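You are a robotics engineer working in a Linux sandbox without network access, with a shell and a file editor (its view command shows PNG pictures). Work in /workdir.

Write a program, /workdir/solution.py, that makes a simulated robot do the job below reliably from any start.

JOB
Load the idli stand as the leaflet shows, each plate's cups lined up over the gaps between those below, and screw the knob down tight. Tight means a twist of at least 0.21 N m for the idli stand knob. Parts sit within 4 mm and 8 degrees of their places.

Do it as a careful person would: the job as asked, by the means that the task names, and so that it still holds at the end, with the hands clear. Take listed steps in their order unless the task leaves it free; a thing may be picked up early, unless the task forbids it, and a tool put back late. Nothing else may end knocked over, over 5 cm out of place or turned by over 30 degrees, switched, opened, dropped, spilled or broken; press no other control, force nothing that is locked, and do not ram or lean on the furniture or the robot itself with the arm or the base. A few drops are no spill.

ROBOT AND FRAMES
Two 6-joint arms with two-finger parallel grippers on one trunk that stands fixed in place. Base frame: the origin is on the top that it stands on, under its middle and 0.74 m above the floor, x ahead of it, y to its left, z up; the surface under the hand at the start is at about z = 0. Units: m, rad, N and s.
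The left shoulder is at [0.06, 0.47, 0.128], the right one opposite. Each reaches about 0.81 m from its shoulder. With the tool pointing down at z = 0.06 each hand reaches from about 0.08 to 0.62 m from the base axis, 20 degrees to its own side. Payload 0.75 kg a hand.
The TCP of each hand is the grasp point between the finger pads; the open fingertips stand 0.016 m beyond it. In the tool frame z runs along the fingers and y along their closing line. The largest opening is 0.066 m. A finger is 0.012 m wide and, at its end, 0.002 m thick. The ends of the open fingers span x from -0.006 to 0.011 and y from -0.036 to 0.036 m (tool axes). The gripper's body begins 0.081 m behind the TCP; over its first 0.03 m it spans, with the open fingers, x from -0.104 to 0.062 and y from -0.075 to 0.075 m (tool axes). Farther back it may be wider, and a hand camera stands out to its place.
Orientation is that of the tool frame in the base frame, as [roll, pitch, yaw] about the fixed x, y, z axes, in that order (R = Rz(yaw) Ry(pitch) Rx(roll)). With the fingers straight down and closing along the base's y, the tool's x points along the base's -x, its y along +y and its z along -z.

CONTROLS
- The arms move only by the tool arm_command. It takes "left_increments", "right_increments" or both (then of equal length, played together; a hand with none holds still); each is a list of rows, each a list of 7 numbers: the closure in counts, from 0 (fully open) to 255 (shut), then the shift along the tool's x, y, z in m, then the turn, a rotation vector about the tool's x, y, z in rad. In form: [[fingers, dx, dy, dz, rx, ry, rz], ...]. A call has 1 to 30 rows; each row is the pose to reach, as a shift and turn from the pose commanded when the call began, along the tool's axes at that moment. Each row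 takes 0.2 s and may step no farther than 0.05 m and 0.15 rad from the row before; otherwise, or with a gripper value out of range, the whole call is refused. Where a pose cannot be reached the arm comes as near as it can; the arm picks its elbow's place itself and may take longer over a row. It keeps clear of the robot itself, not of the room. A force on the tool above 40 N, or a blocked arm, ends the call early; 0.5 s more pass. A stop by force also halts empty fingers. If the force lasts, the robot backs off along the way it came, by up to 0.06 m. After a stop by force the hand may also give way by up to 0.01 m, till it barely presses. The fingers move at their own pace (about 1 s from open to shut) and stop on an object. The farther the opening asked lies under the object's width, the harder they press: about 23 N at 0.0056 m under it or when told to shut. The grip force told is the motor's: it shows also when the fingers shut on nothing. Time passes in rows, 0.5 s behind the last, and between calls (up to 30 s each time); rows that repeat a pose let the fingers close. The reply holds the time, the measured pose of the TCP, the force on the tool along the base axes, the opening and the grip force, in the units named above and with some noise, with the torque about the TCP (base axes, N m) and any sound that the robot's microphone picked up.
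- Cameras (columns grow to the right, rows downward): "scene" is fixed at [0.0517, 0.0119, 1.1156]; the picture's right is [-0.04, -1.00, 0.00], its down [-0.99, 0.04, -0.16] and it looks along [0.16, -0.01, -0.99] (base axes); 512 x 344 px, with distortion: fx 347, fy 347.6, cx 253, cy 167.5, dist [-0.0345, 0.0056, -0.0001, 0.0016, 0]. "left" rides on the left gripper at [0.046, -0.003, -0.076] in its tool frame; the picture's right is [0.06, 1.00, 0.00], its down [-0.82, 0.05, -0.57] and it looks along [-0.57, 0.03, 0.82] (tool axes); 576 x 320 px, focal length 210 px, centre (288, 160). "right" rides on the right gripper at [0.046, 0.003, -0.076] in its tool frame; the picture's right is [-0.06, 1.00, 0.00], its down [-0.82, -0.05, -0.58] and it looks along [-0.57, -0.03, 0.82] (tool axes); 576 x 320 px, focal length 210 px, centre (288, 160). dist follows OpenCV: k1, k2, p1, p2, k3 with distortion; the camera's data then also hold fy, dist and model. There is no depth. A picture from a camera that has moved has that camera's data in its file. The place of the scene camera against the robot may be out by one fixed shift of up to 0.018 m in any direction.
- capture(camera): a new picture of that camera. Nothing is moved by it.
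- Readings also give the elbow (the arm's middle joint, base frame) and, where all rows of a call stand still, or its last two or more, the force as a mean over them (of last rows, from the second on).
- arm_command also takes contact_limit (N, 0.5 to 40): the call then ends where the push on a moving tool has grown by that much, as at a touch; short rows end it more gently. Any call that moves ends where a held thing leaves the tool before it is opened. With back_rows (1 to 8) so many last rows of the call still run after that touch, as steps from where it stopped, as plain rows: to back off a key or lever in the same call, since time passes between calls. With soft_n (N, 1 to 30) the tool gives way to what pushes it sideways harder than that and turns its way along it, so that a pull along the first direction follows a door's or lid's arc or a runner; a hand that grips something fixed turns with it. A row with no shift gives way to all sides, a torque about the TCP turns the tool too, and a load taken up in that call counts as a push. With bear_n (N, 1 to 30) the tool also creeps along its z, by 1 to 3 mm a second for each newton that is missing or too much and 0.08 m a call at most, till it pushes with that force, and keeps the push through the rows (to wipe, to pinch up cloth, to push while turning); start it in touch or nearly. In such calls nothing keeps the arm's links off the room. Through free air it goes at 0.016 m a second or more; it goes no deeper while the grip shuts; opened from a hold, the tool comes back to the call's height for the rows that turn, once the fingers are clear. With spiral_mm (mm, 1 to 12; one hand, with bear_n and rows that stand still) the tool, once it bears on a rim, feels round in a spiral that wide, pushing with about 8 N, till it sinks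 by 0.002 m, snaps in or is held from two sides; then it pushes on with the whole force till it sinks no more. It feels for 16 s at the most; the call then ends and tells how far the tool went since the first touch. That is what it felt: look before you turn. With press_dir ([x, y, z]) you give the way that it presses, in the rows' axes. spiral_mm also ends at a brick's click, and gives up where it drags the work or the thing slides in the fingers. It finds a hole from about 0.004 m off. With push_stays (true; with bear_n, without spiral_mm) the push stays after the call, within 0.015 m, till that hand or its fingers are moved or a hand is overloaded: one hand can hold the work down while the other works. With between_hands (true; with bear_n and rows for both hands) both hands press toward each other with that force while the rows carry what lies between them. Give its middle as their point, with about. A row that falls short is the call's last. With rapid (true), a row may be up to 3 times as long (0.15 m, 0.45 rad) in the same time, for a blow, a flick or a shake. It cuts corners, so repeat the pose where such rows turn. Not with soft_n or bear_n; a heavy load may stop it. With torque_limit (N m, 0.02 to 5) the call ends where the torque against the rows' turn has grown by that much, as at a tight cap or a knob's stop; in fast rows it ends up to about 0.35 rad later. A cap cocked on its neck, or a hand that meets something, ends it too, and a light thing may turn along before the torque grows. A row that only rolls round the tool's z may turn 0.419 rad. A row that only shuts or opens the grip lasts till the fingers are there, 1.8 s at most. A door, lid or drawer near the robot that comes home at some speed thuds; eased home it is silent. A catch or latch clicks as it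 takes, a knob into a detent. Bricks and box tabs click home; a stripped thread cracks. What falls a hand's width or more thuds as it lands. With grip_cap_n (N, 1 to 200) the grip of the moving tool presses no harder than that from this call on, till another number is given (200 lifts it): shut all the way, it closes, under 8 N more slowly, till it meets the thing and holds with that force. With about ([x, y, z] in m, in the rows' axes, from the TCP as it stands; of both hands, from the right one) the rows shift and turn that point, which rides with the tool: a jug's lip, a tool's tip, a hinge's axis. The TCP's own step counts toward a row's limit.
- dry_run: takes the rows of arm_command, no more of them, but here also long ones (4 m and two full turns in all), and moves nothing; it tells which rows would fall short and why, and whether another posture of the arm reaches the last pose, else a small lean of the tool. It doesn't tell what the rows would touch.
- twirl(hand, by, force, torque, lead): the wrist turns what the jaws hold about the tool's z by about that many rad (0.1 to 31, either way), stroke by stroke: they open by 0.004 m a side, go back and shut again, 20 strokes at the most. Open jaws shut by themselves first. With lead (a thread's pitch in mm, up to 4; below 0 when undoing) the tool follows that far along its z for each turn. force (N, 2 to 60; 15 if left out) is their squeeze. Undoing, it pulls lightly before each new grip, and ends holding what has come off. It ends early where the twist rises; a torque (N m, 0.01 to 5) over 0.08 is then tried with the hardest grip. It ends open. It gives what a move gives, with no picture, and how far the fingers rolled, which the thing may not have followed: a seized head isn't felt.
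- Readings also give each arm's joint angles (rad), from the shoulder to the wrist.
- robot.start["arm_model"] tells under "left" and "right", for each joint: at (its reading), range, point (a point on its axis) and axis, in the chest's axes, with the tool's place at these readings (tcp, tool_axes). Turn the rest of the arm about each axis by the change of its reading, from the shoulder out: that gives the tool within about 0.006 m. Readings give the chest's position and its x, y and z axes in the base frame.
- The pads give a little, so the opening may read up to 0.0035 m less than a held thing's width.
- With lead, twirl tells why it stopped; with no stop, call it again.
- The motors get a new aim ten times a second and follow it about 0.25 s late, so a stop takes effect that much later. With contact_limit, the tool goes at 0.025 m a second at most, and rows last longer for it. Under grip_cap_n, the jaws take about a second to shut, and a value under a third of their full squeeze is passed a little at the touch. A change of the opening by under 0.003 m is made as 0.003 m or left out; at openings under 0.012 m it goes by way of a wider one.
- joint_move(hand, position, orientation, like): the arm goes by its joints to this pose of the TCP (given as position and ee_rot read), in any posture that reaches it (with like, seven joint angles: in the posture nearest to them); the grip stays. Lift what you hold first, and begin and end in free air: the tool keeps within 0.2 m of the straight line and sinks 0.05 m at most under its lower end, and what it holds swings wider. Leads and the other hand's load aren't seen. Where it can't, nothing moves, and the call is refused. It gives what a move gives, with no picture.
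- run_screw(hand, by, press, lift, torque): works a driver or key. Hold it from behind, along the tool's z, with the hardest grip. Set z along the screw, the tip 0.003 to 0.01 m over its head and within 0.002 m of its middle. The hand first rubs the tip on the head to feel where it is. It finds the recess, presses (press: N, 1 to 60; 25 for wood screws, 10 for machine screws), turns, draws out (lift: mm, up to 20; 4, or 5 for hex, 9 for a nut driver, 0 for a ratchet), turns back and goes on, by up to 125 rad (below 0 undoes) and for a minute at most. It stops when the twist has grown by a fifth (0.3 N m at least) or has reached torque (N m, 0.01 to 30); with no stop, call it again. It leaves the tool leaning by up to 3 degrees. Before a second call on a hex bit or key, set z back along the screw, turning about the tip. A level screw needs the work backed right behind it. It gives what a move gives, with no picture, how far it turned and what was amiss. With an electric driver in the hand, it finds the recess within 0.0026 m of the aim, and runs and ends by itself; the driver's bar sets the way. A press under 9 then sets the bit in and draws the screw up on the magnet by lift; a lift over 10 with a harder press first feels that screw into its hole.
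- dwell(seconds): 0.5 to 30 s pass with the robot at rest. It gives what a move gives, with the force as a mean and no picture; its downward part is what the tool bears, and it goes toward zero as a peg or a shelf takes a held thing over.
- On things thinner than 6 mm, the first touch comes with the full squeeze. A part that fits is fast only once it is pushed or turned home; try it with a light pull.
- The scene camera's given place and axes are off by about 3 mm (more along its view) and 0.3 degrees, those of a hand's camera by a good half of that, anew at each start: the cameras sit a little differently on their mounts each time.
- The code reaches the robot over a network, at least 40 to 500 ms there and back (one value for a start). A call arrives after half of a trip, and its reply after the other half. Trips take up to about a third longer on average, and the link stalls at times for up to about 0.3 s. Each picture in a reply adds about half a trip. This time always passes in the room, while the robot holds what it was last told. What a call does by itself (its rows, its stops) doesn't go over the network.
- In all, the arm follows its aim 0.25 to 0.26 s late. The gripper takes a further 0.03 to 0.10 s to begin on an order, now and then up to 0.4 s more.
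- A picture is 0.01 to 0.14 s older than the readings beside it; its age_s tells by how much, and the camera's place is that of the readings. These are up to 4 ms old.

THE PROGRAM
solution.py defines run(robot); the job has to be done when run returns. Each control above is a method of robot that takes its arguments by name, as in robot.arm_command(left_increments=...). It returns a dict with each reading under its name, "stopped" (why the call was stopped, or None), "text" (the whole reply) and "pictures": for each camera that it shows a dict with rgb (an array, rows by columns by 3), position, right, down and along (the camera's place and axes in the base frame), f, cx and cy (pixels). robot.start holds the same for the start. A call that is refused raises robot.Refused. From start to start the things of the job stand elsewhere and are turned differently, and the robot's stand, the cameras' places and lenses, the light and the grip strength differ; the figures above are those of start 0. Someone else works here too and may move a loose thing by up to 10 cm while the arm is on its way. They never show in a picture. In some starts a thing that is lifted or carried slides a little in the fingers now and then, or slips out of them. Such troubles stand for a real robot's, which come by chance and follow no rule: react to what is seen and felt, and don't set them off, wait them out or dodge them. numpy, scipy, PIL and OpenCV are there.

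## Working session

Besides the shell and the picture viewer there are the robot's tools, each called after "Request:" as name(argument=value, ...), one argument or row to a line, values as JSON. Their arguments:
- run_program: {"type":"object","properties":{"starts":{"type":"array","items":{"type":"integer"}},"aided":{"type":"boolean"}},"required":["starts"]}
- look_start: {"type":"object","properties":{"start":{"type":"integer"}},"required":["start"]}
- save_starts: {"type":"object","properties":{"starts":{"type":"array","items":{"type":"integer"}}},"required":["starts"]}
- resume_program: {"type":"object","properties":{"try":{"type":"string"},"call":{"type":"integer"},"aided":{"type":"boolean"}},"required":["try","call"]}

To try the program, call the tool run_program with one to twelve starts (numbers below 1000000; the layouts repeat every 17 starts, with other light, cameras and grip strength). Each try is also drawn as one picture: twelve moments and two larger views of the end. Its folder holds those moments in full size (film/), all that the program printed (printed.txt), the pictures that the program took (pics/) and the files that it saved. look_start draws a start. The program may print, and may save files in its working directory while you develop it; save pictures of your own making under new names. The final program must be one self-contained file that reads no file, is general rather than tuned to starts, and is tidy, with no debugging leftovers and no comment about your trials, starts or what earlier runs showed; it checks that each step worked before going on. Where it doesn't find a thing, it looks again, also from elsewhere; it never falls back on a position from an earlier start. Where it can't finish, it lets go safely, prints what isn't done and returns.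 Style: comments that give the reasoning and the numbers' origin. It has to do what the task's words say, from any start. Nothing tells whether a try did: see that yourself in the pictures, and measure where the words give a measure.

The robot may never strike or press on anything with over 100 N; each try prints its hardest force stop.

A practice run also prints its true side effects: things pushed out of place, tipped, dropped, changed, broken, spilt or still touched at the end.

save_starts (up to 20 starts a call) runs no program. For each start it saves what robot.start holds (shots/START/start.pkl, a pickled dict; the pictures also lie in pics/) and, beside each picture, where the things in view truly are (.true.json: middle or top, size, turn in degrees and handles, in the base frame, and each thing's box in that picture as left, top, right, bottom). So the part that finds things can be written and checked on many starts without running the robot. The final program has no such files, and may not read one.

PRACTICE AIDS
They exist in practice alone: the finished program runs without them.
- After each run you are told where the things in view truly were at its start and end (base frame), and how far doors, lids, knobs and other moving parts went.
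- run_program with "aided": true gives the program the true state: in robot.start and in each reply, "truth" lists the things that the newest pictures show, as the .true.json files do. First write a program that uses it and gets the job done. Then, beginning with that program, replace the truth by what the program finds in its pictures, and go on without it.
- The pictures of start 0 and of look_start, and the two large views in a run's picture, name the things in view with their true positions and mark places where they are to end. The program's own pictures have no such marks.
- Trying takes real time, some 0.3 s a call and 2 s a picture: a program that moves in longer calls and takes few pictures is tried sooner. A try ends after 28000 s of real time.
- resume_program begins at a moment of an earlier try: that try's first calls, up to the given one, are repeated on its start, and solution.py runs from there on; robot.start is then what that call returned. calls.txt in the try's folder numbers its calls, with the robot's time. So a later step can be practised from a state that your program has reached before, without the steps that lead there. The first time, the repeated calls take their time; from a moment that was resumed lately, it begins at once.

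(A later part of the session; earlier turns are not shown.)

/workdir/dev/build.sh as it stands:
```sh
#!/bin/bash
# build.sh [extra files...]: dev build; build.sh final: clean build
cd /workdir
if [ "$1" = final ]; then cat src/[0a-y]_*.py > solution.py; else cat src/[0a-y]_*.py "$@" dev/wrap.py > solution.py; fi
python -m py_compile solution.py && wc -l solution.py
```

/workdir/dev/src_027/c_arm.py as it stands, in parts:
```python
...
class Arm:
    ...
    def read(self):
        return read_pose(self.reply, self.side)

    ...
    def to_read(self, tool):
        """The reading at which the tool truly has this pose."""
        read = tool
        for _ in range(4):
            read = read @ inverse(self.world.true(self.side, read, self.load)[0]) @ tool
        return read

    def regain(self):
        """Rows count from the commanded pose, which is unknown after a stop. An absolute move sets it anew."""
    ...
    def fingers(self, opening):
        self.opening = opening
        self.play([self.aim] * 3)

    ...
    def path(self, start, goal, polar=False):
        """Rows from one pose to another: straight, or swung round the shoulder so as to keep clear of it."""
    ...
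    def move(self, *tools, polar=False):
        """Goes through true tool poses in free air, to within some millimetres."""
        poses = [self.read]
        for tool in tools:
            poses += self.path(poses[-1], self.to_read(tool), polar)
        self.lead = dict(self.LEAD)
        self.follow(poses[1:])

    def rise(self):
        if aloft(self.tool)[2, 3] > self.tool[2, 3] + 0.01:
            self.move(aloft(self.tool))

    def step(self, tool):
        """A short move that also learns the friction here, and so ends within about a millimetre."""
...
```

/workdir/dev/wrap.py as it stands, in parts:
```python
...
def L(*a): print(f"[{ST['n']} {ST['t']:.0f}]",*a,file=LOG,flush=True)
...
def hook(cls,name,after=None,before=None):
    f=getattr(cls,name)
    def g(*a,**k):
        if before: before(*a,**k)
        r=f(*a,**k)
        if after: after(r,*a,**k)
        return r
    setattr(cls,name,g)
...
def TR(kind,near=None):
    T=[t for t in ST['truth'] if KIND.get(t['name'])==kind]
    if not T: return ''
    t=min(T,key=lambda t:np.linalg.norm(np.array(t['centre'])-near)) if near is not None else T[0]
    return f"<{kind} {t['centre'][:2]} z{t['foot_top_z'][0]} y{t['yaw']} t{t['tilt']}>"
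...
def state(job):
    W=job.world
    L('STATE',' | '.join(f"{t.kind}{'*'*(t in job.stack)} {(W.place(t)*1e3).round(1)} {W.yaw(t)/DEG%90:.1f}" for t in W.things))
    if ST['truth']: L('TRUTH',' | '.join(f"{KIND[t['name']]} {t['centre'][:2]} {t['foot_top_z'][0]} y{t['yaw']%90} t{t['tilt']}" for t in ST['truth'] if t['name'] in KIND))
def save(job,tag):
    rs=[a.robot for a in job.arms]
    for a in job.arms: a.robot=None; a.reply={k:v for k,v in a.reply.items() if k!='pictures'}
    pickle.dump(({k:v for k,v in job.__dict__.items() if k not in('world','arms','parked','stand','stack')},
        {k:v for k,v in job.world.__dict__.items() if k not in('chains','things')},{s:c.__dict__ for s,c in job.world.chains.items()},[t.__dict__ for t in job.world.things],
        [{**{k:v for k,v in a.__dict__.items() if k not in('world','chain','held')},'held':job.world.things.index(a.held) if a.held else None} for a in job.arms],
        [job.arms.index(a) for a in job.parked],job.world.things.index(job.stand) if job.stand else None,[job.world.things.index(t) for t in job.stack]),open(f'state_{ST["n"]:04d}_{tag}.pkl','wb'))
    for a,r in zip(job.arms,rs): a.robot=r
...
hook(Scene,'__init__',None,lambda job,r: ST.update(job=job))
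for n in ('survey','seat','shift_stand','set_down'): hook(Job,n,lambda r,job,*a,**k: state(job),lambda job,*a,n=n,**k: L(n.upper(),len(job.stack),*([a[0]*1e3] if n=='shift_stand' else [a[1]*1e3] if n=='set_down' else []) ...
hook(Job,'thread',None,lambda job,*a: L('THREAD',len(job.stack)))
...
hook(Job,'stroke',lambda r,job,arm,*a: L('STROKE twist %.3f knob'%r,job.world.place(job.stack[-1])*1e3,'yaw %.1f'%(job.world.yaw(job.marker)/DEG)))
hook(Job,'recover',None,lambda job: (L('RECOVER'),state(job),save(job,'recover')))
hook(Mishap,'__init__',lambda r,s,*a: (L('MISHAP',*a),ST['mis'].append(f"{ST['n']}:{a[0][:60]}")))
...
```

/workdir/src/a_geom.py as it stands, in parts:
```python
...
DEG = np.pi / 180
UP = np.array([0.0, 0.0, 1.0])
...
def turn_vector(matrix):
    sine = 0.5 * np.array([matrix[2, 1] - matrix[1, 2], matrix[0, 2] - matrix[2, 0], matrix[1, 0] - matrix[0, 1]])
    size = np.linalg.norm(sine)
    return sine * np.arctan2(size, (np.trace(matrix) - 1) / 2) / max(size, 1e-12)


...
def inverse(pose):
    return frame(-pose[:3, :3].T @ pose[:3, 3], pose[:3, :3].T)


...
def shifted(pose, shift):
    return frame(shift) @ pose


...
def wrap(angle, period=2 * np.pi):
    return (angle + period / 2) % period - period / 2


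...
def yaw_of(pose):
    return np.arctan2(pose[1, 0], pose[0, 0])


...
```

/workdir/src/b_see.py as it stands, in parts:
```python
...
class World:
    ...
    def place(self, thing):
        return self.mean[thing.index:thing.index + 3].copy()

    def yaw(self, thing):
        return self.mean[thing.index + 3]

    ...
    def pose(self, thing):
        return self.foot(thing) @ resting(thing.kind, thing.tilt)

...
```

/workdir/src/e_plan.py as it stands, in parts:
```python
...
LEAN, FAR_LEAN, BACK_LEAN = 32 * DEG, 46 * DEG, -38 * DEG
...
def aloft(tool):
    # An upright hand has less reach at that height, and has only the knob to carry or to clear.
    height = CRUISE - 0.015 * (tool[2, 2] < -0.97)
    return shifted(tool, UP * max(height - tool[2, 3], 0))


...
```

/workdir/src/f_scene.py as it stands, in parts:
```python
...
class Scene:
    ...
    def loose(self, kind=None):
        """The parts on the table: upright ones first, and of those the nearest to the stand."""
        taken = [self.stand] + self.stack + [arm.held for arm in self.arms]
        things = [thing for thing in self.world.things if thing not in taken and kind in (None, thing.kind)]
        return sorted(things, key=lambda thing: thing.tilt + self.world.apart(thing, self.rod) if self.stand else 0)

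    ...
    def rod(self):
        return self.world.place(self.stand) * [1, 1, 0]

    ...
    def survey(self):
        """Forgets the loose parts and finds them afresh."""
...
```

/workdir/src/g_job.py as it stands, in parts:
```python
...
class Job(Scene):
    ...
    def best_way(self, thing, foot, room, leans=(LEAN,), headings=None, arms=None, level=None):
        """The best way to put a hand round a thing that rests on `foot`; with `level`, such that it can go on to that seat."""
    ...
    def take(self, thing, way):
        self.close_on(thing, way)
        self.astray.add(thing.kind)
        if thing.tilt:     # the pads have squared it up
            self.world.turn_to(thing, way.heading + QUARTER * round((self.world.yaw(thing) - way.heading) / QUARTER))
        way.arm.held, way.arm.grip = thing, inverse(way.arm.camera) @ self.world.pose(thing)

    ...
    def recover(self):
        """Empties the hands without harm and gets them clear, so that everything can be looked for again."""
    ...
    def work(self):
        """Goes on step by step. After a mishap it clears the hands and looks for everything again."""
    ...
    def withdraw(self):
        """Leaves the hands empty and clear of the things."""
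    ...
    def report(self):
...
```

```bash
cd /workdir && python - <<'E'
s=open('dev/wrap.py').read()
s=s.replace("[a[1]*1e3] if n=='set_down'","[a[1][:3,3]*1e3,'yaw %.0f tilt %.0f'%(yaw_of(a[1])/DEG,a[0].held.tilt/DEG)] if n=='set_down'")
s=s.replace("{W.yaw(t)/DEG%90:.1f}\" for t in W.things","{W.yaw(t)/DEG%(360 if t.tilt else 90):.1f}\"+(f' T{t.tilt/DEG:.0f}' if t.tilt else '')+'?'*t.doubtful for t in W.things")
s=s.replace("hook(Job,'recover'","""hook(Job,'examine',lambda r,job,t: L('EXAMINED',t.kind,job.world.place(t)*1e3,'tilt %.0f yaw %.0f'%(t.tilt/DEG,job.world.yaw(t)/DEG),'kept' if t in job.world.things else 'REMOVED',TR(t.kind,job.world.place(t))),lambda job,t: (L('EXAMINE',t.kind,job.world.place(t)*1e3),save(job,'examine')))
for n in ('stand_up','move_aside','make_room'): hook(Job,n,lambda r,job,t,*a,n=n,**k: L(n.upper(),'done',r,TR(t.kind,job.world.place(t)),'cpu %.0f'%time.process_time()),lambda job,t,*a,n=n,**k: (L(n.upper(),t.kind,job.world.place(t)*1e3,'tilt %.0f'%(t.tilt/DEG),'cpu %.0f'%time.process_time()),save(job,n) if n=='stand_up' else None))
_post=posture
def posture(*a):
    r=_post(*a); L('POSTURE score %.1f tilt %.0f views %d'%(r[0],r[1]/DEG,len(a[1]))); return r
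hook(Job,'recover'""")
open('dev/wrap.py','w').write(s)
E
cat > dev/x5.py <<'E'

def run(robot):
    job=Job(robot); job.survey(); W=job.world; rng=np.random.default_rng(int(abs(job.rod[0])*1e5)+1)
    for thing in job.loose('spacer')[:3]+job.loose('knob'):
        try:
            room=job.room(0,[thing]); way=job.best_way(thing,W.pose(thing),room,[LEAN*(thing.kind!='knob')])
            if way.merit<.2: way=job.best_way(thing,W.pose(thing),room,[LEAN])
            if way.merit<.2: continue
            arm=way.arm; p0=W.place(thing); job.take(thing,way); arm.step(shifted(arm.tool,UP*.012)); arm.move(shifted(arm.tool,UP*.02))
            poses=arm.path(arm.aim,arm.to_read(aloft(arm.tool))); k=next(i for i,p in enumerate(poses) if p[2,3]>rng.uniform(.08,.13))
            rows=[[255 if i<k else 90,*map(float,s[:3,3]),*map(float,turn_vector(s[:3,:3]))] for i,p in enumerate(poses) for s in [inverse(arm.aim)@p]]
            arm.reply=robot.arm_command(**{arm.side+'_increments':rows}); arm.held=None; arm.opening=.066; arm.regain(); arm.fingers(.066); arm.rise(); robot.dwell(seconds=3); robot.capture(camera='scene')
            W.things.remove(thing)
        except Mishap: job.recover()
    job.surveyed=False; save(job,'dropped'); state(job)
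    job.work(); job.withdraw(); job.report()
E
dev/build.sh dev/x5.py; cat dev/sum.sh; cat dev/x2.py | head -20
```

```text
1842 solution.py
#!/bin/bash
# summary of runs with this prefix
for d in /workdir/runs/$1*; do echo "== $(basename $d)"; grep -h "MISHAP\|SHIFT_STAND\|SET_DOWN\|SURVEY\|REFUSED\|Error\|END\|TEXT" $d/trace.txt | cut -c1-${2:-150}; grep -h STROKE $d/trace.txt | awk '{printf "%s ", $5} END{print $0}'; done

def run(robot):
    job=restore(robot,open('/workdir/runs/015_start5/state_0476_advance.pkl','rb').read())
    job.work()
```

Request:
run_program(
  starts=[60,61,62,63,64,65],
  aided=true,
)

```text
start 60: the program ran to its end; ended at 350 s after 170 calls; force stops 0; side effects: none; picture: runs/028_start60/film.png
truly, at the start (base frame, m): idli stand middle [0.37, 0.023, 0.081], turned -165.0 degrees; plate spacer middle [0.087, 0.125, 0.009], turned 164.0 degrees; filled idli plate middle [0.4, 0.225, 0.014], turned -82.0 degrees; plate spacer middle [0.193, 0.061, 0.009], turned 72.0 degrees; filled idli plate middle [0.34, -0.17, 0.014], turned 163.0 degrees; plate spacer middle [0.237, 0.11, 0.009], turned 142.0 degrees; filled idli plate middle [0.253, 0.405, 0.014], turned -64.0 degrees; plate spacer middle [0.194, -0.066, 0.009], turned 87.0 degrees; filled idli plate middle [0.366, -0.413, 0.014], turned 64.0 degrees; locking collar middle [0.241, 0.064, 0.005], turned 160.0 degrees; idli stand knob middle [0.192, 0.001, 0.013], turned -96.0 degrees; idli stand leaflet middle [0.609, 0.033, 0.133], turned -89.0 degrees
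truly, at the end (base frame, m): idli stand middle [0.37, 0.023, 0.081], turned -165.0 degrees; plate spacer middle [0.087, 0.125, 0.009], turned 164.0 degrees; filled idli plate middle [0.4, 0.225, 0.014], turned -82.0 degrees; plate spacer middle [0.186, 0.162, 0.009], turned -64.0 degrees; filled idli plate middle [0.34, -0.17, 0.014], turned 163.0 degrees; plate spacer middle [0.091, 0.076, 0.009], turned -21.0 degrees; filled idli plate middle [0.253, 0.405, 0.014], turned -64.0 degrees; plate spacer middle [0.192, -0.068, 0.009], turned 77.0 degrees; filled idli plate middle [0.366, -0.413, 0.014], turned 64.0 degrees; locking collar middle [0.241, 0.064, 0.005], turned 160.0 degrees; idli stand knob middle [0.188, 0.003, 0.013], turned -97.0 degrees
t else '')+'?'*t.doubtful for t in W.things))
                                                                                                                                                                            ~~~^~~~~~~~~~~
TypeError: can't multiply sequence by non-int of type 'numpy.bool'

calls 170 t 349.4 level 0 tight False

start 61: the program ran to its end; ended at 332 s after 160 calls; force stops 0; side effects: none; picture: runs/028_start61/film.png
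truly, at the start (base frame, m): idli stand middle [0.357, -0.01, 0.081], turned -83.0 degrees; plate spacer middle [0.202, 0.066, 0.009], turned 177.0 degrees; filled idli plate middle [0.4, 0.175, 0.014], turned -82.0 degrees; plate spacer middle [0.252, -0.213, 0.009], turned 160.0 degrees; filled idli plate middle [0.39, -0.191, 0.014], turned -102.0 degrees; plate spacer middle [0.15, -0.095, 0.009], turned -172.0 degrees; filled idli plate middle [0.249, 0.295, 0.014], turned -90.0 degrees; plate spacer middle [0.154, -0.235, 0.009], turned -132.0 degrees; filled idli plate middle [0.327, -0.371, 0.014], turned -121.0 degrees; locking collar middle [0.196, 0.136, 0.005], turned 35.0 degrees; idli stand knob middle [0.237, -0.13, 0.013], turned -71.0 degrees; idli stand leaflet middle [0.615, -0.035, 0.133], turned -90.0 degrees
truly, at the end (base frame, m): idli stand middle [0.357, -0.01, 0.081], turned -83.0 degrees; plate spacer middle [0.206, 0.066, 0.009], turned 170.0 degrees; filled idli plate middle [0.4, 0.175, 0.014], turned -82.0 degrees; plate spacer middle [0.253, -0.238, 0.009], turned 179.0 degrees; filled idli plate middle [0.39, -0.191, 0.014], turned -102.0 degrees; plate spacer middle [0.12, -0.047, 0.009], turned -165.0 degrees; filled idli plate middle [0.249, 0.295, 0.014], turned -90.0 degrees; plate spacer middle [0.154, -0.235, 0.009], turned -132.0 degrees; filled idli plate middle [0.327, -0.371, 0.014], turned -121.0 degrees; locking collar middle [0.196, 0.136, 0.005], turned 35.0 degrees; idli stand knob middle [0.234, -0.132, 0.013], turned -67.0 degrees
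t else '')+'?'*t.doubtful for t in W.things))
                                                                                                                                                                            ~~~^~~~~~~~~~~
TypeError: can't multiply sequence by non-int of type 'numpy.bool'

calls 160 t 331.6 level 0 tight False

start 62: the program ran to its end; ended at 441 s after 195 calls; force stops 0; side effects: none; picture: runs/028_start62/film.png
truly, at the start (base frame, m): idli stand middle [0.313, -0.067, 0.081], turned -88.0 degrees; plate spacer middle [0.113, -0.152, 0.009], turned -160.0 degrees; filled idli plate middle [0.384, 0.113, 0.014], turned -90.0 degrees; plate spacer middle [0.153, 0.001, 0.009], turned 37.0 degrees; filled idli plate middle [0.359, -0.247, 0.014], turned -97.0 degrees; plate spacer middle [0.258, 0.068, 0.009], turned -159.0 degrees; filled idli plate middle [0.381, 0.348, 0.014], turned -135.0 degrees; plate spacer middle [0.101, -0.34, 0.009], turned -166.0 degrees; filled idli plate middle [0.273, -0.395, 0.014], turned -87.0 degrees; locking collar middle [0.189, 0.071, 0.005], turned -158.0 degrees; idli stand knob middle [0.135, -0.055, 0.013], turned -76.0 degrees; idli stand leaflet middle [0.614, -0.048, 0.133], turned -91.0 degrees
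truly, at the end (base frame, m): idli stand middle [0.313, -0.067, 0.081], turned -88.0 degrees; plate spacer middle [0.148, -0.105, 0.009], turned 58.0 degrees; filled idli plate middle [0.384, 0.113, 0.014], turned -90.0 degrees; plate spacer middle [0.155, 0.004, 0.009], turned 46.0 degrees; filled idli plate middle [0.359, -0.247, 0.014], turned -97.0 degrees; plate spacer middle [0.258, 0.063, 0.009], turned -170.0 degrees; filled idli plate middle [0.381, 0.348, 0.014], turned -135.0 degrees; plate spacer middle [0.101, -0.34, 0.009], turned -166.0 degrees; filled idli plate middle [0.273, -0.395, 0.014], turned -87.0 degrees; locking collar middle [0.189, 0.071, 0.005], turned -158.0 degrees; idli stand knob middle [0.158, -0.06, 0.015], turned -105.0 degrees; idli stand leaflet middle [0.614, -0.048, 0.133], turned -91.0 degrees
t else '')+'?'*t.doubtful for t in W.things))
                                                                                                                                                                            ~~~^~~~~~~~~~~
TypeError: can't multiply sequence by non-int of type 'numpy.bool'

calls 195 t 440.6 level 0 tight False

start 63: the program ran to its end; ended at 351 s after 170 calls; force stops 0; side effects: none; picture: runs/028_start63/film.png
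truly, at the start (base frame, m): idli stand middle [0.32, -0.059, 0.081], turned -89.0 degrees; plate spacer middle [0.15, -0.059, 0.009], turned -93.0 degrees; filled idli plate middle [0.382, 0.145, 0.014], turned -82.0 degrees; plate spacer middle [0.392, -0.424, 0.009], turned -46.0 degrees; filled idli plate middle [0.4, -0.245, 0.014], turned -104.0 degrees; plate spacer middle [0.268, -0.191, 0.009], turned -157.0 degrees; filled idli plate middle [0.207, 0.312, 0.014], turned -80.0 degrees; plate spacer middle [0.151, -0.117, 0.009], turned -168.0 degrees; filled idli plate middle [0.273, -0.426, 0.014], turned -91.0 degrees; locking collar middle [0.231, 0.099, 0.005], turned -111.0 degrees; idli stand knob middle [0.184, -0.003, 0.013], turned -83.0 degrees; idli stand leaflet middle [0.609, -0.06, 0.133], turned -90.0 degrees
truly, at the end (base frame, m): idli stand middle [0.32, -0.059, 0.081], turned -89.0 degrees; plate spacer middle [0.122, 0.081, 0.009], turned 175.0 degrees; filled idli plate middle [0.382, 0.145, 0.014], turned -82.0 degrees; plate spacer middle [0.392, -0.424, 0.009], turned -46.0 degrees; filled idli plate middle [0.4, -0.245, 0.014], turned -104.0 degrees; plate spacer middle [0.204, -0.139, 0.009], turned -126.0 degrees; filled idli plate middle [0.207, 0.312, 0.014], turned -80.0 degrees; plate spacer middle [0.12, -0.126, 0.009], turned 30.0 degrees; filled idli plate middle [0.273, -0.426, 0.014], turned -91.0 degrees; locking collar middle [0.231, 0.099, 0.005], turned -111.0 degrees; idli stand knob middle [0.184, -0.009, 0.013], turned -83.0 degrees; idli stand leaflet middle [0.609, -0.06, 0.133], turned -90.0 degrees
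t else '')+'?'*t.doubtful for t in W.things))
                                                                                                                                                                            ~~~^~~~~~~~~~~
TypeError: can't multiply sequence by non-int of type 'numpy.bool'

calls 170 t 350.5 level 0 tight False

start 64: the program ran to its end; ended at 346 s after 165 calls; force stops 0; side effects: none; picture: runs/028_start64/film.png
truly, at the start (base frame, m): idli stand middle [0.31, -0.01, 0.081], turned -90.0 degrees; plate spacer middle [0.417, -0.017, 0.009], turned -180.0 degrees; filled idli plate middle [0.378, 0.181, 0.014], turned 0.0 degrees; plate spacer middle [0.09, 0.087, 0.009], turned 164.0 degrees; filled idli plate middle [0.377, -0.173, 0.014], turned -91.0 degrees; plate spacer middle [0.043, 0.207, 0.009], turned 7.0 degrees; filled idli plate middle [0.256, 0.423, 0.014], turned 20.0 degrees; plate spacer middle [0.227, 0.153, 0.009], turned 88.0 degrees; filled idli plate middle [0.38, -0.39, 0.014], turned -62.0 degrees; locking collar middle [0.226, -0.139, 0.005], turned 101.0 degrees; idli stand knob middle [0.137, -0.019, 0.013], turned -114.0 degrees; idli stand leaflet middle [0.612, 0.013, 0.133], turned -89.0 degrees
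truly, at the end (base frame, m): idli stand middle [0.31, -0.01, 0.081], turned -90.0 degrees; plate spacer middle [0.385, -0.069, 0.009], turned -52.0 degrees; filled idli plate middle [0.378, 0.181, 0.014], turned 0.0 degrees; plate spacer middle [0.089, 0.088, 0.009], turned 165.0 degrees; filled idli plate middle [0.377, -0.173, 0.014], turned -91.0 degrees; plate spacer middle [0.043, 0.207, 0.009], turned 7.0 degrees; filled idli plate middle [0.256, 0.423, 0.014], turned 20.0 degrees; plate spacer middle [0.226, 0.16, 0.009], turned 44.0 degrees; filled idli plate middle [0.38, -0.39, 0.014], turned -62.0 degrees; locking collar middle [0.226, -0.139, 0.005], turned 101.0 degrees; idli stand knob middle [0.129, -0.018, 0.013], turned -124.0 degrees
t else '')+'?'*t.doubtful for t in W.things))
                                                                                                                                                                            ~~~^~~~~~~~~~~
TypeError: can't multiply sequence by non-int of type 'numpy.bool'

calls 165 t 346.2 level 0 tight False

start 65: the program ran to its end; ended at 347 s after 164 calls; force stops 0; side effects: none; picture: runs/028_start65/film.png
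truly, at the start (base frame, m): idli stand middle [0.346, 0.045, 0.081], turned -84.0 degrees; plate spacer middle [0.202, 0.057, 0.009], turned -74.0 degrees; filled idli plate middle [0.369, 0.217, 0.014], turned -94.0 degrees; plate spacer middle [0.137, 0.095, 0.009], turned 14.0 degrees; filled idli plate middle [0.376, -0.137, 0.014], turned -85.0 degrees; plate spacer middle [0.104, -0.063, 0.009], turned 106.0 degrees; filled idli plate middle [0.271, 0.438, 0.014], turned -129.0 degrees; plate spacer middle [0.186, -0.098, 0.009], turned 27.0 degrees; filled idli plate middle [0.145, -0.273, 0.014], turned 35.0 degrees; locking collar middle [0.242, 0.257, 0.005], turned 125.0 degrees; idli stand knob middle [0.145, 0.022, 0.013], turned -110.0 degrees; idli stand leaflet middle [0.615, 0.022, 0.133], turned -90.0 degrees
truly, at the end (base frame, m): idli stand middle [0.346, 0.045, 0.081], turned -84.0 degrees; plate spacer middle [0.201, 0.061, 0.009], turned -82.0 degrees; filled idli plate middle [0.369, 0.217, 0.014], turned -94.0 degrees; plate spacer middle [0.116, 0.114, 0.009], turned 91.0 degrees; filled idli plate middle [0.376, -0.137, 0.014], turned -85.0 degrees; plate spacer middle [0.101, -0.065, 0.009], turned 108.0 degrees; filled idli plate middle [0.271, 0.438, 0.014], turned -129.0 degrees; plate spacer middle [0.167, -0.077, 0.009], turned 49.0 degrees; filled idli plate middle [0.145, -0.273, 0.014], turned 35.0 degrees; locking collar middle [0.242, 0.257, 0.005], turned 125.0 degrees; idli stand knob middle [0.147, -0.096, 0.015], turned 116.0 degrees
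t else '')+'?'*t.doubtful for t in W.things))
                                                                                                                                                                            ~~~^~~~~~~~~~~
TypeError: can't multiply sequence by non-int of type 'numpy.bool'

calls 164 t 346.3 level 0 tight False
```

```bash
cd /workdir && sed -i "s/'?'\*t.doubtful/'?'*bool(t.doubtful)/" dev/wrap.py && dev/build.sh dev/x5.py; for d in runs/028*; do echo $d; grep TRUTH $d/trace.txt | tail -1 | tr '|' '\n' | grep -v "t0.0\|t0 "; done
```

```text
1842 solution.py
runs/028_start60
 spacer [0.186, 0.162] 0.0 y26.0 t180 
 spacer [0.091, 0.076] -0.004 y69.0 t90 
 knob [0.188, 0.003] 0.0 y83.0 t0
runs/028_start61
 spacer [0.253, -0.238] -0.004 y89.0 t90 
 knob [0.234, -0.132] 0.0 y23.0 t0
runs/028_start62
 spacer [0.148, -0.105] -0.004 y58.0 t90 
 knob [0.158, -0.06] -0.007 y75.0 t89
runs/028_start63
 spacer [0.204, -0.139] -0.004 y54.0 t90 
 spacer [0.12, -0.126] 0.0 y30.0 t180 
 knob [0.184, -0.009] 0.0 y7.0 t0
runs/028_start64
 spacer [0.385, -0.069] -0.004 y38.0 t90 
 spacer [0.226, 0.16] -0.004 y44.0 t90 
 knob [0.129, -0.018] 0.0 y56.0 t0
runs/028_start65
 spacer [0.167, -0.077] -0.004 y49.0 t90 
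 knob [0.147, -0.096] -0.007 y26.0 t89
```

Request:
run_program(
  starts=[60,62,63,64,65,66],
  aided=true,
)

```text
start 60: the program ran to its end; ended at 543 s after 300 calls; force stops 21, the hardest at 40 N; side effects: none; picture: runs/029_start60/film.png
truly, at the start (base frame, m): idli stand middle [0.37, 0.023, 0.081], turned -165.0 degrees; plate spacer middle [0.087, 0.125, 0.009], turned 164.0 degrees; filled idli plate middle [0.4, 0.225, 0.014], turned -82.0 degrees; plate spacer middle [0.193, 0.061, 0.009], turned 72.0 degrees; filled idli plate middle [0.34, -0.17, 0.014], turned 163.0 degrees; plate spacer middle [0.237, 0.11, 0.009], turned 142.0 degrees; filled idli plate middle [0.253, 0.405, 0.014], turned -64.0 degrees; plate spacer middle [0.194, -0.066, 0.009], turned 87.0 degrees; filled idli plate middle [0.366, -0.413, 0.014], turned 64.0 degrees; locking collar middle [0.241, 0.064, 0.005], turned 160.0 degrees; idli stand knob middle [0.192, 0.001, 0.013], turned -96.0 degrees; idli stand leaflet middle [0.609, 0.033, 0.133], turned -89.0 degrees
truly, at the end (base frame, m): idli stand middle [0.367, 0.057, 0.081], turned -165.0 degrees; plate spacer middle [0.087, 0.125, 0.009], turned 164.0 degrees; filled idli plate middle [0.4, 0.225, 0.014], turned -82.0 degrees; plate spacer middle [0.188, 0.065, 0.009], turned 70.0 degrees; filled idli plate middle [0.34, -0.17, 0.014], turned 163.0 degrees; plate spacer middle [0.267, 0.103, 0.009], turned 146.0 degrees; filled idli plate middle [0.253, 0.405, 0.014], turned -64.0 degrees; plate spacer middle [0.193, -0.067, 0.009], turned 71.0 degrees; filled idli plate middle [0.366, -0.413, 0.014], turned 64.0 degrees; locking collar middle [0.179, 0.117, 0.005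], turned -151.0 degrees; idli stand knob middle [0.173, 0.176, 0.015], turned 149.0 degrees
and): the force on the tool passed its limit at 40 N (the readings are from after the stop); the commanded pose is now the measured one.
Trying again: the right arm stopped: stopped in row 2 (right hand): the force on the tool passed its limit at 40 N (the readings are from after the stop); the commanded pose is now the measured one.
Trying again: the right arm stopped: stopped in row 2 (right hand): the force on the tool passed its limit at 40 N (the readings are from after the stop); the commanded pose is now the measured one.
Trying again: the right arm stopped: stopped in row 3 (right hand): the force on the tool passed its limit at 40 N (the readings are from after the stop); the commanded pose is now the measured one.
Trying again: the right arm stopped: stopped in row 3 (right hand): the force on the tool passed its limit at 40 N (the readings are from after the stop); the commanded pose is now the measured one.
Trying again: the right arm stopped: stopped in row 5 (right hand): the force on the tool passed its limit at 40 N (the readings are from after the stop); the commanded pose is now the measured one.
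Trying again: the right arm stopped: stopped in row 3 (right hand): the force on the tool passed its limit at 40 N (the readings are from after the stop); the commanded pose is now the measured one.
Trying again: the right arm stopped: stopped in row 3 (right hand): the force on the tool passed its limit at 40 N (the readings are from after the stop); the commanded pose is now the measured one.
Trying again: the right arm stopped: stopped in row 3 (right hand): the force on the tool passed its limit at 40 N (the readings are from after the stop); the commanded pose is now the measured one.
Trying again: the right arm stopped: stopped in row 3 (right hand): the force on the tool passed its limit at 40 N (the readings are from after the stop); the commanded pose is now the measured one.
Trying again: the right arm stopped: stopped in row 3 (right hand): the force on the tool passed its limit at 40 N (the readings are from after the stop); the commanded pose is now the measured one.
Not done: spacer 1 is not on the stand; plate 1 is not on the stand; spacer 2 is not on the stand; plate 2 is not on the stand; spacer 3 is not on the stand; plate 3 is not on the stand; spacer 4 is not on the stand; plate 4 is not on the stand; collar 1 is not on the stand; knob 1 is not on the stand; the knob is not screwed tight.
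calls 300 t 543.4 level 0 tight False

start 62: the program ran to its end; ended at 2760 s after 1286 calls; force stops 0; side effects: none; picture: runs/029_start62/film.png
truly, at the start (base frame, m): idli stand middle [0.313, -0.067, 0.081], turned -88.0 degrees; plate spacer middle [0.113, -0.152, 0.009], turned -160.0 degrees; filled idli plate middle [0.384, 0.113, 0.014], turned -90.0 degrees; plate spacer middle [0.153, 0.001, 0.009], turned 37.0 degrees; filled idli plate middle [0.359, -0.247, 0.014], turned -97.0 degrees; plate spacer middle [0.258, 0.068, 0.009], turned -159.0 degrees; filled idli plate middle [0.381, 0.348, 0.014], turned -135.0 degrees; plate spacer middle [0.101, -0.34, 0.009], turned -166.0 degrees; filled idli plate middle [0.273, -0.395, 0.014], turned -87.0 degrees; locking collar middle [0.189, 0.071, 0.005], turned -158.0 degrees; idli stand knob middle [0.135, -0.055, 0.013], turned -76.0 degrees; idli stand leaflet middle [0.614, -0.048, 0.133], turned -91.0 degrees
truly, at the end (base frame, m): idli stand middle [0.314, -0.07, 0.081], turned -88.0 degrees; filled idli plate middle [0.315, -0.07, 0.063], turned -46.0 degrees; plate spacer middle [0.047, 0.035, 0.009], turned 101.0 degrees; filled idli plate middle [0.315, -0.07, 0.031], turned -179.0 degrees; filled idli plate middle [0.381, 0.348, 0.014], turned -135.0 degrees; filled idli plate middle [0.315, -0.069, 0.095], turned 180.0 degrees; locking collar middle [0.189, 0.071, 0.005], turned -158.0 degrees; idli stand knob middle [0.153, -0.241, 0.013], turned 158.0 degrees
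Trying again: no spacer was found.
Trying again: no spacer was found.
Trying again: no spacer was found.
Trying again: no spacer was found.
Trying again: no spacer was found.
Trying again: no spacer was found.
Trying again: no spacer was found.
Trying again: no spacer was found.
Not done: spacer 4 is not on the stand; plate 4 is not on the stand; collar 1 is not on the stand; knob 1 is not on the stand; the knob is not screwed tight.
calls 1286 t 2760.1 level 6 tight False

start 63: the program ran to its end; ended at 1921 s after 1148 calls; force stops 0; side effects: none; picture: runs/029_start63/film.png
truly, at the start (base frame, m): idli stand middle [0.32, -0.059, 0.081], turned -89.0 degrees; plate spacer middle [0.15, -0.059, 0.009], turned -93.0 degrees; filled idli plate middle [0.382, 0.145, 0.014], turned -82.0 degrees; plate spacer middle [0.392, -0.424, 0.009], turned -46.0 degrees; filled idli plate middle [0.4, -0.245, 0.014], turned -104.0 degrees; plate spacer middle [0.268, -0.191, 0.009], turned -157.0 degrees; filled idli plate middle [0.207, 0.312, 0.014], turned -80.0 degrees; plate spacer middle [0.151, -0.117, 0.009], turned -168.0 degrees; filled idli plate middle [0.273, -0.426, 0.014], turned -91.0 degrees; locking collar middle [0.231, 0.099, 0.005], turned -111.0 degrees; idli stand knob middle [0.184, -0.003, 0.013], turned -83.0 degrees; idli stand leaflet middle [0.609, -0.06, 0.133], turned -90.0 degrees
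truly, at the end (base frame, m): idli stand middle [0.322, -0.058, 0.081], turned -92.0 degrees; filled idli plate middle [0.322, -0.057, 0.062], turned -139.0 degrees; filled idli plate middle [0.323, -0.058, 0.03], turned 177.0 degrees; filled idli plate middle [0.323, -0.058, 0.126], turned 40.0 degrees; filled idli plate middle [0.323, -0.058, 0.094], turned 176.0 degrees; locking collar middle [0.323, -0.058, 0.144], turned -143.0 degrees; idli stand knob middle [0.322, -0.058, 0.162], turned -178.0 degrees
Trying again: the fingers did not get round the knob.
Trying again: the right arm stopped: stopped in row 17 (right hand): the held thing left the tool; the commanded pose is now the measured one.
The stand is loaded and the knob is tight.
calls 1148 t 1920.5 level 10 tight True

start 64: the program ran to its end; ended at 745 s after 368 calls; force stops 0; side effects: id knob is still touched; picture: runs/029_start64/film.png
truly, at the start (base frame, m): idli stand middle [0.31, -0.01, 0.081], turned -90.0 degrees; plate spacer middle [0.417, -0.017, 0.009], turned -180.0 degrees; filled idli plate middle [0.378, 0.181, 0.014], turned 0.0 degrees; plate spacer middle [0.09, 0.087, 0.009], turned 164.0 degrees; filled idli plate middle [0.377, -0.173, 0.014], turned -91.0 degrees; plate spacer middle [0.043, 0.207, 0.009], turned 7.0 degrees; filled idli plate middle [0.256, 0.423, 0.014], turned 20.0 degrees; plate spacer middle [0.227, 0.153, 0.009], turned 88.0 degrees; filled idli plate middle [0.38, -0.39, 0.014], turned -62.0 degrees; locking collar middle [0.226, -0.139, 0.005], turned 101.0 degrees; idli stand knob middle [0.137, -0.019, 0.013], turned -114.0 degrees; idli stand leaflet middle [0.612, 0.013, 0.133], turned -89.0 degrees
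truly, at the end (base frame, m): idli stand middle [0.293, -0.026, 0.081], turned -90.0 degrees; plate spacer middle [0.233, 0.212, 0.009], turned 38.0 degrees; filled idli plate middle [0.378, 0.181, 0.014], turned 0.0 degrees; plate spacer middle [0.092, 0.09, 0.009], turned 165.0 degrees; filled idli plate middle [0.377, -0.173, 0.014], turned -91.0 degrees; plate spacer middle [0.043, 0.207, 0.009], turned 7.0 degrees; filled idli plate middle [0.256, 0.423, 0.014], turned 20.0 degrees; plate spacer middle [0.225, 0.153, 0.009], turned 89.0 degrees; filled idli plate middle [0.38, -0.39, 0.014], turned -62.0 degrees; locking collar middle [0.226, -0.139, 0.005], turned 101.0 degrees; idli stand knob middle [0.096, -0.12, 0.203], turned 59.0 degrees
Trying again: the left arm stopped: it fell short.
Trying again: the left arm stopped: it fell short.
Trying again: the left arm stopped: it fell short.
Trying again: the left arm stopped: it fell short.
Trying again: the left arm stopped: it fell short.
Trying again: the left arm stopped: it fell short.
Trying again: the left arm stopped: it fell short.
Trying again: the left arm stopped: it fell short.
Trying again: the left arm stopped: it fell short.
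Trying again: the left arm stopped: stopped in row 16 (left hand): the arm was blocked; the commanded pose is now the measured one.
Trying again: the left arm stopped: it fell short.
While withdrawing: the left arm stopped: stopped in row 15 (left hand): the arm was blocked; the commanded pose is now the measured one.
While withdrawing: the left arm stopped: it fell short.
While withdrawing: the left arm stopped: stopped in row 15 (left hand): the arm was blocked; the commanded pose is now the measured one.
Not done: the hands could not be brought to rest.
Not done: spacer 1 is not on the stand; plate 1 is not on the stand; spacer 2 is not on the stand; plate 2 is not on the stand; spacer 3 is not on the stand; plate 3 is not on the stand; spacer 4 is not on the stand; plate 4 is not on the stand; collar 1 is not on the stand; knob 1 is not on the stand; the knob is not screwed tight.
calls 368 t 744.6 level 0 tight False

start 65: the program ran to its end; ended at 1424 s after 901 calls; force stops 0; side effects: none; picture: runs/029_start65/film.png
truly, at the start (base frame, m): idli stand middle [0.346, 0.045, 0.081], turned -84.0 degrees; plate spacer middle [0.202, 0.057, 0.009], turned -74.0 degrees; filled idli plate middle [0.369, 0.217, 0.014], turned -94.0 degrees; plate spacer middle [0.137, 0.095, 0.009], turned 14.0 degrees; filled idli plate middle [0.376, -0.137, 0.014], turned -85.0 degrees; plate spacer middle [0.104, -0.063, 0.009], turned 106.0 degrees; filled idli plate middle [0.271, 0.438, 0.014], turned -129.0 degrees; plate spacer middle [0.186, -0.098, 0.009], turned 27.0 degrees; filled idli plate middle [0.145, -0.273, 0.014], turned 35.0 degrees; locking collar middle [0.242, 0.257, 0.005], turned 125.0 degrees; idli stand knob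 middle [0.145, 0.022, 0.013], turned -110.0 degrees; idli stand leaflet middle [0.615, 0.022, 0.133], turned -90.0 degrees
truly, at the end (base frame, m): idli stand middle [0.351, 0.042, 0.081], turned -90.0 degrees; filled idli plate middle [0.351, 0.042, 0.03], turned -7.0 degrees; filled idli plate middle [0.35, 0.042, 0.062], turned -142.0 degrees; filled idli plate middle [0.351, 0.042, 0.126], turned -53.0 degrees; filled idli plate middle [0.35, 0.042, 0.094], turned 83.0 degrees; locking collar middle [0.351, 0.042, 0.144], turned 72.0 degrees; idli stand knob middle [0.351, 0.042, 0.162], turned -142.0 degrees
The stand is loaded and the knob is tight.
calls 901 t 1424.3 level 10 tight True

start 66: the program ran to its end; ended at 3131 s after 1407 calls; force stops 0; side effects: none; picture: runs/029_start66/film.png
truly, at the start (base frame, m): idli stand middle [0.312, -0.001, 0.081], turned -95.0 degrees; plate spacer middle [0.21, -0.113, 0.009], turned -107.0 degrees; filled idli plate middle [0.405, 0.192, 0.014], turned -88.0 degrees; plate spacer middle [0.075, -0.107, 0.009], turned -106.0 degrees; filled idli plate middle [0.398, -0.222, 0.014], turned -92.0 degrees; plate spacer middle [0.274, 0.097, 0.009], turned -67.0 degrees; filled idli plate middle [0.23, 0.3, 0.014], turned -38.0 degrees; plate spacer middle [0.227, -0.297, 0.009], turned 179.0 degrees; filled idli plate middle [0.257, -0.45, 0.014], turned 104.0 degrees; locking collar middle [0.463, 0.055, 0.005], turned 8.0 degrees; idli stand knob middle [0.206, 0.036, 0.013], turned -111.0 degrees; idli stand leaflet middle [0.612, 0.009, 0.133], turned -90.0 degrees
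truly, at the end (base frame, m): idli stand middle [0.315, -0.029, 0.081], turned -95.0 degrees; filled idli plate middle [0.316, -0.029, 0.063], turned -45.0 degrees; filled idli plate middle [0.315, -0.029, 0.031], turned 180.0 degrees; filled idli plate middle [0.316, -0.029, 0.094], turned -91.0 degrees; filled idli plate middle [0.315, -0.029, 0.127], turned -135.0 degrees; locking collar middle [0.315, -0.03, 0.145], turned 17.0 degrees; idli stand knob middle [0.281, 0.032, 0.14], turned 64.0 degrees
Trying again: the knob is not where it was seen.
Trying again: no knob was found.
Trying again: no knob was found.
Trying again: no knob was found.
Trying again: no knob was found.
Trying again: no knob was found.
Trying again: no knob was found.
Trying again: no knob was found.
Trying again: no knob was found.
Trying again: no knob was found.
Not done: knob 1 is not on the stand; the knob is not screwed tight.
calls 1407 t 3131.3 level 9 tight False
```

```bash
cd /workdir && for s in 60 64; do echo == $s; grep -h "MISHAP\|SHIFT_STAND\|SET_DOWN\|SURVEY\|REFUSED\|Error\|END\|EXAMIN\|POSTURE\|STAND_UP\|MOVE_ASIDE\|MAKE_ROOM\|TAKE" runs/029_start$s/trace.txt | cut -c1-170 | head -42; done
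```

```text
== 60
[2 2] SURVEY 0
[29 61] TAKE 0 left spacer [235.95 112.41  -0.  ] heading -97 lean 32 merit 0.78
[50 100] TAKE 0 left spacer [192.48  62.33  -0.01] heading -15 lean 32 merit 0.65
[71 132] TAKE 0 right spacer [194.31 -64.93  -0.02] heading 105 lean 32 merit 0.97
[91 167] TAKE 0 left knob [191.62   2.24   0.05] heading -75 lean 0 merit 0.95
[111 202] SURVEY 0
[137 258] SHIFT_STAND 0 [364.99  60.77   0.  ]
[137 258] TAKE 0 right stand [371.24  25.32   0.07] heading 60 lean 32 merit 1.00
[159 291] MOVE_ASIDE spacer [266.49 105.94  -0.  ] tilt 0 cpu 16
[159 291] MOVE_ASIDE done False <spacer [0.267, 0.103] z0.0 y146.0 t0> cpu 17
[159 291] MOVE_ASIDE spacer [187.42  67.18  -0.  ] tilt 0 cpu 17
[159 291] MOVE_ASIDE done False <spacer [0.188, 0.065] z0.0 y70.0 t0> cpu 17
[159 291] MOVE_ASIDE collar [251.57  75.81   0.  ] tilt 0 cpu 17
[159 291] TAKE 0 left collar [251.57  75.81   0.  ] heading -128 lean 0 merit 0.30
[175 320] SET_DOWN 0 [180. 120.   0.] yaw 60 tilt 0
[188 341] MOVE_ASIDE done True <collar [0.179, 0.117] z0.0 y-151.0 t0> cpu 18
[188 341] MOVE_ASIDE spacer [187.67  67.29   0.04] tilt 0 cpu 18
[188 341] MOVE_ASIDE done False <spacer [0.188, 0.065] z0.0 y70.0 t0> cpu 19
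[188 341] EXAMINE knob [220.5  54.    0. ]
[202 379] POSTURE score 26.8 tilt 180 views 2
[202 379] EXAMINED knob [221.5   55.88   0.  ] tilt 180 yaw 0 kept <knob [0.221, 0.054] z0.0 y50.0 t180>
[202 379] MOVE_ASIDE spacer [187.63  67.21   0.02] tilt 0 cpu 21
[202 379] MOVE_ASIDE done False <spacer [0.188, 0.065] z0.0 y70.0 t0> cpu 21
[202 379] STAND_UP knob [221.5   55.88   0.  ] tilt 180 cpu 21
[202 379] TAKE 0 right knob [221.5   55.88   0.  ] heading 135 lean 48 merit 0.56
[223 418] SET_DOWN 0 [180. 180.   0.] yaw 60 tilt 90
[226 427] MISHAP the right arm stopped: stopped in row 3 (right hand): the force on the tool passed its limit at 40 N (the readings are from after the stop); the commande
[228 429] SET_DOWN 0 [180. 180.   0.] yaw 60 tilt 90
[230 432] MISHAP the right arm stopped: stopped in row 4 (right hand): the force on the tool passed its limit at 40 N (the readings are from after the stop); the commande
[232 435] SET_DOWN 0 [180. 180.   0.] yaw 60 tilt 90
[234 438] MISHAP the right arm stopped: stopped in row 3 (right hand): the force on the tool passed its limit at 40 N (the readings are from after the stop); the commande
[236 441] SET_DOWN 0 [180. 180.   0.] yaw 60 tilt 90
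[238 444] MISHAP the right arm stopped: stopped in row 4 (right hand): the force on the tool passed its limit at 40 N (the readings are from after the stop); the commande
[240 447] SET_DOWN 0 [180. 180.   0.] yaw 60 tilt 90
[242 450] MISHAP the right arm stopped: stopped in row 3 (right hand): the force on the tool passed its limit at 40 N (the readings are from after the stop); the commande
[244 453] SET_DOWN 0 [180. 180.   0.] yaw 60 tilt 90
[246 456] MISHAP the right arm stopped: stopped in row 5 (right hand): the force on the tool passed its limit at 40 N (the readings are from after the stop); the commande
[247 457] SET_DOWN 0 [180. 180.   0.] yaw 60 tilt 90
[249 460] MISHAP the right arm stopped: stopped in row 2 (right hand): the force on the tool passed its limit at 40 N (the readings are from after the stop); the commande
[250 461] SET_DOWN 0 [180. 180.   0.] yaw 60 tilt 90
[252 463] MISHAP the right arm stopped: stopped in row 2 (right hand): the force on the tool passed its limit at 40 N (the readings are from after the stop); the commande
[254 466] SET_DOWN 0 [180. 180.   0.] yaw 60 tilt 90
== 64
[2 2] SURVEY 0
[29 62] TAKE 0 right spacer [418.45 -15.2   -0.  ] heading 90 lean 32 merit 0.84
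[48 96] TAKE 0 left spacer [228.05 154.35  -0.  ] heading -22 lean 32 merit 0.97
[68 131] TAKE 0 left spacer [90.4  87.79 -0.  ] heading -128 lean 32 merit 0.97
[88 163] TAKE 0 right knob [138.49 -17.49   0.02] heading 82 lean 0 merit 1.00
[108 200] SURVEY 0
[164 344] SHIFT_STAND 0 [293.16 -24.     0.  ]
[164 344] TAKE 0 right stand [311.55  -8.57   0.09] heading 60 lean 32 merit 1.00
[187 380] EXAMINE spacer [447.   9.   0.]
[199 417] POSTURE score 10.1 tilt 90 views 2
[199 417] EXAMINED spacer [442.7    7.62   0.  ] tilt 90 yaw -166 kept <spacer [0.442, 0.006] z-0.004 y-76.0 t90>
[199 417] STAND_UP spacer [442.7    7.62   0.  ] tilt 90 cpu 21
[199 417] MOVE_ASIDE spacer [442.7    7.62   0.  ] tilt 90 cpu 21
[199 417] TAKE 0 left spacer [442.7    7.62   0.  ] heading -76 lean 32 merit 0.84
[214 448] SET_DOWN 0 [240. 210.   0.] yaw 165 tilt 90
[227 472] MOVE_ASIDE done True <spacer [0.237, 0.207] z-0.004 y-105.0 t90> cpu 22
[227 472] STAND_UP done True <spacer [0.237, 0.207] z-0.004 y-105.0 t90> cpu 22
[227 472] EXAMINE spacer [240.03 209.26   0.  ]
[237 492] POSTURE score 10.6 tilt 90 views 2
[237 492] EXAMINED spacer [237.53 208.03   0.  ] tilt 90 yaw 165 kept <spacer [0.237, 0.207] z-0.004 y-105.0 t90>
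[237 492] STAND_UP spacer [237.53 208.03   0.  ] tilt 90 cpu 23
[237 492] TAKE 0 left spacer [237.53 208.03   0.  ] heading -15 lean 48 merit 0.78
[252 514] SET_DOWN 0 [240. 210.   0.] yaw -30 tilt 0
[267 546] STAND_UP done True <spacer [0.233, 0.212] z0.0 y38.0 t180> cpu 24
[267 546] EXAMINE knob [ 78. -18.   0.]
[275 570] POSTURE score 28.5 tilt 180 views 1
[275 570] EXAMINED knob [ 77.89 -17.73   0.  ] tilt 180 yaw -0 kept <knob [0.078, -0.019] z0.0 y-56.0 t180>
[275 570] STAND_UP knob [ 77.89 -17.73   0.  ] tilt 180 cpu 25
[275 570] TAKE 0 right knob [ 77.89 -17.73   0.  ] heading 150 lean 48 merit 0.54
[291 593] SET_DOWN 0 [ 90. -90.   0.] yaw 45 tilt 90
[303 616] STAND_UP done True <knob [0.087, -0.093] z-0.007 y-47.0 t89> cpu 26
[303 616] EXAMINE knob [ 89.91 -90.61   0.  ]
[314 646] POSTURE score 28.1 tilt 90 views 2
[314 646] EXAMINED knob [ 91.79 -89.74   0.  ] tilt 90 yaw 46 kept <knob [0.087, -0.093] z-0.007 y-47.0 t89>
[314 646] STAND_UP knob [ 91.79 -89.74   0.  ] tilt 90 cpu 28
[314 646] TAKE 0 left knob [ 91.79 -89.74   0.  ] heading 46 lean -42 merit 0.82
[330 679] SET_DOWN 0 [ 90. -90.   0.] yaw -135 tilt 0
[333 688] MISHAP the left arm stopped: it fell short
[333 688] SET_DOWN 0 [ 90. -90.   0.] yaw -135 tilt 0
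[335 690] MISHAP the left arm stopped: it fell short
[335 690] SET_DOWN 0 [ 90. -90.   0.] yaw -135 tilt 0
[337 693] MISHAP the left arm stopped: it fell short
```

```bash
cd /workdir && cat dev/ctx.sh; dev/ctx.sh 029_start60 226 12 6 260; echo; dev/ctx.sh 029_start64 333 10 6 260
```

```text
#!/bin/bash
# ctx.sh RUN call before after width
awk -v c=$2 -v b=${3:-8} -v a=${4:-0} '{n=substr($1,2)+0} n>=c-b && n<=c+a' /workdir/runs/$1/trace.txt | grep -v "STATE\|TRUTH\|RECOVER" | cut -c1-${5:-200}
[214 404]   step r z 24.7 miss [ 0.17 -0.16 -0.28] [-0.02  0.2  -0.  ] F [ -7.2 -14.8   4.1] w 46.6 
[215 406]   step r z 21.2 miss [1.73 1.35 2.73] [ 0.56 -0.67 -0.02] F [-0.2 -2.2  4.4] w 46.6 
[216 407]   step r z 18.7 miss [ 0.95  0.87 -0.18] [ 0.13 -0.25 -0.09] F [-5.6 -8.6  4.1] w 46.6 
[217 408]   step r z 18.7 miss [ 0.85  0.87 -0.28] [ 0.13 -0.25 -0.09] F [-4.3 -8.7  3.8] w 46.6 
[218 409]   step r z 18.7 miss [ 0.52  1.28 -0.27] [ 0.11 -0.22  0.07] F [ -5.6 -10.9   2.9] w 46.6 
[219 410]   step r z 18.7 miss [-0.43  0.29 -1.32] [-0.15  0.2  -0.23] F [ 7.1 12.5 -5.6] w 46.6 
[220 412]  fingers r 0.000 w 31.8 f 22.3
[221 413]   step r z 29.5 miss [-0.32 -2.7  -8.05] [-0.86  0.07  0.13] F [ 5.1 12.2 -8. ] w 31.8 <knob [0.219, 0.05] z0.004 y50.0 t179>
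[222 414]  move r [224.25  51.17  49.54] miss [ 0.26 -1.21 -9.35] q [ 1.    0.89  1.19  0.9   1.13 -1.8 ] <knob [0.22, 0.051] z0.022 y50.0 t179>
[223 418]  move r [224.51  49.95 225.  ] miss [ 2.84  1.02 -7.5 ] q [ 1.    0.73  0.86  0.77  1.46 -1.39] <knob [0.222, 0.052] z0.198 y50.0 t178>
[223 418] SET_DOWN 0 [180. 180.   0.] yaw 60 tilt 90
[225 426] TEXT arm_command ['stopped in row 3 (right hand): the force on the tool passed its limit at 40 N (the readings are from after the stop); the commanded pose is now the measured one']
[226 427] MISHAP the right arm stopped: stopped in row 3 (right hand): the force on the tool passed its limit at 40 N (the readings are from after the stop); the commanded pose is now the measured one
[227 428]  fingers l 0.066 w 65.8 f 0.1
[228 429]  move r [177.72 165.35 225.  ] miss [ -0.31  -4.81 -12.01] q [ 1.49  1.12  0.05 -0.36  1.52 -2.65] <knob [0.18, 0.164] z0.188 y145.0 t99>
[228 429] SET_DOWN 0 [180. 180.   0.] yaw 60 tilt 90
[229 431] TEXT arm_command ['stopped in row 4 (right hand): the force on the tool passed its limit at 40 N (the readings are from after the stop); the commanded pose is now the measured one']
[230 432] MISHAP the right arm stopped: stopped in row 4 (right hand): the force on the tool passed its limit at 40 N (the readings are from after the stop); the commanded pose is now the measured one
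[231 434]  fingers l 0.066 w 65.8 f 0.0
[232 435]  move r [176.1  167.71 225.  ] miss [ -0.15  -9.47 -12.48] q [ 1.49  1.08  0.12 -0.35  1.49 -2.7 ] <knob [0.178, 0.16] z0.186 y148.0 t100>
[232 435] SET_DOWN 0 [180. 180.   0.] yaw 60 tilt 90

[323 668]  look l dtool [-0.03 -0.    0.  ] seen kn92 missed 
[324 669]   step l z 29.6 miss [-0.53  0.93 -0.03] [ 0.06 -0.06 -0.21] F [-1.1  1.9  5.3] w 45.8 
[325 671]   step l z 26.1 miss [-0.36  0.55 -1.14] [ 0.09 -0.03 -0.19] F [-0.3  2.2  4.9] w 45.8 
[326 672]   step l z 23.6 miss [-0.17  0.56 -0.85] [ 0.09 -0.03 -0.08] F [0.1 2.3 4.7] w 45.8 
[327 673]  fingers l 0.000 w 29.4 f 32.7
[328 674]   step l z 34.4 miss [-0.37  0.46 -8.29] [ 0.79  0.19 -0.09] F [-1.1  0.3 -9.5] w 29.4 <knob [0.085, -0.091] z-0.003 y-47.0 t88>
[329 676]  move l [ 98.55 -82.34  54.36] miss [-0.25  0.78 -8.04] q [-1.29  0.78  1.31 -0.87  0.88 -1.58] <knob [0.085, -0.091] z0.017 y-47.0 t88>
[330 679]  move l [ 98.3  -81.55 225.  ] miss [-0.67 -1.88 -6.16] q [-1.3   0.63  0.96 -0.66  1.25 -1.99] <knob [0.084, -0.093] z0.189 y-48.0 t88>
[330 679] SET_DOWN 0 [ 90. -90.   0.] yaw -135 tilt 0
[333 688] MISHAP the left arm stopped: it fell short
[333 688] SET_DOWN 0 [ 90. -90.   0.] yaw -135 tilt 0
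[335 690] MISHAP the left arm stopped: it fell short
[335 690] SET_DOWN 0 [ 90. -90.   0.] yaw -135 tilt 0
[337 693] MISHAP the left arm stopped: it fell short
[337 693] SET_DOWN 0 [ 90. -90.   0.] yaw -135 tilt 0
[339 696] MISHAP the left arm stopped: it fell short
[339 696] SET_DOWN 0 [ 90. -90.   0.] yaw -135 tilt 0
```

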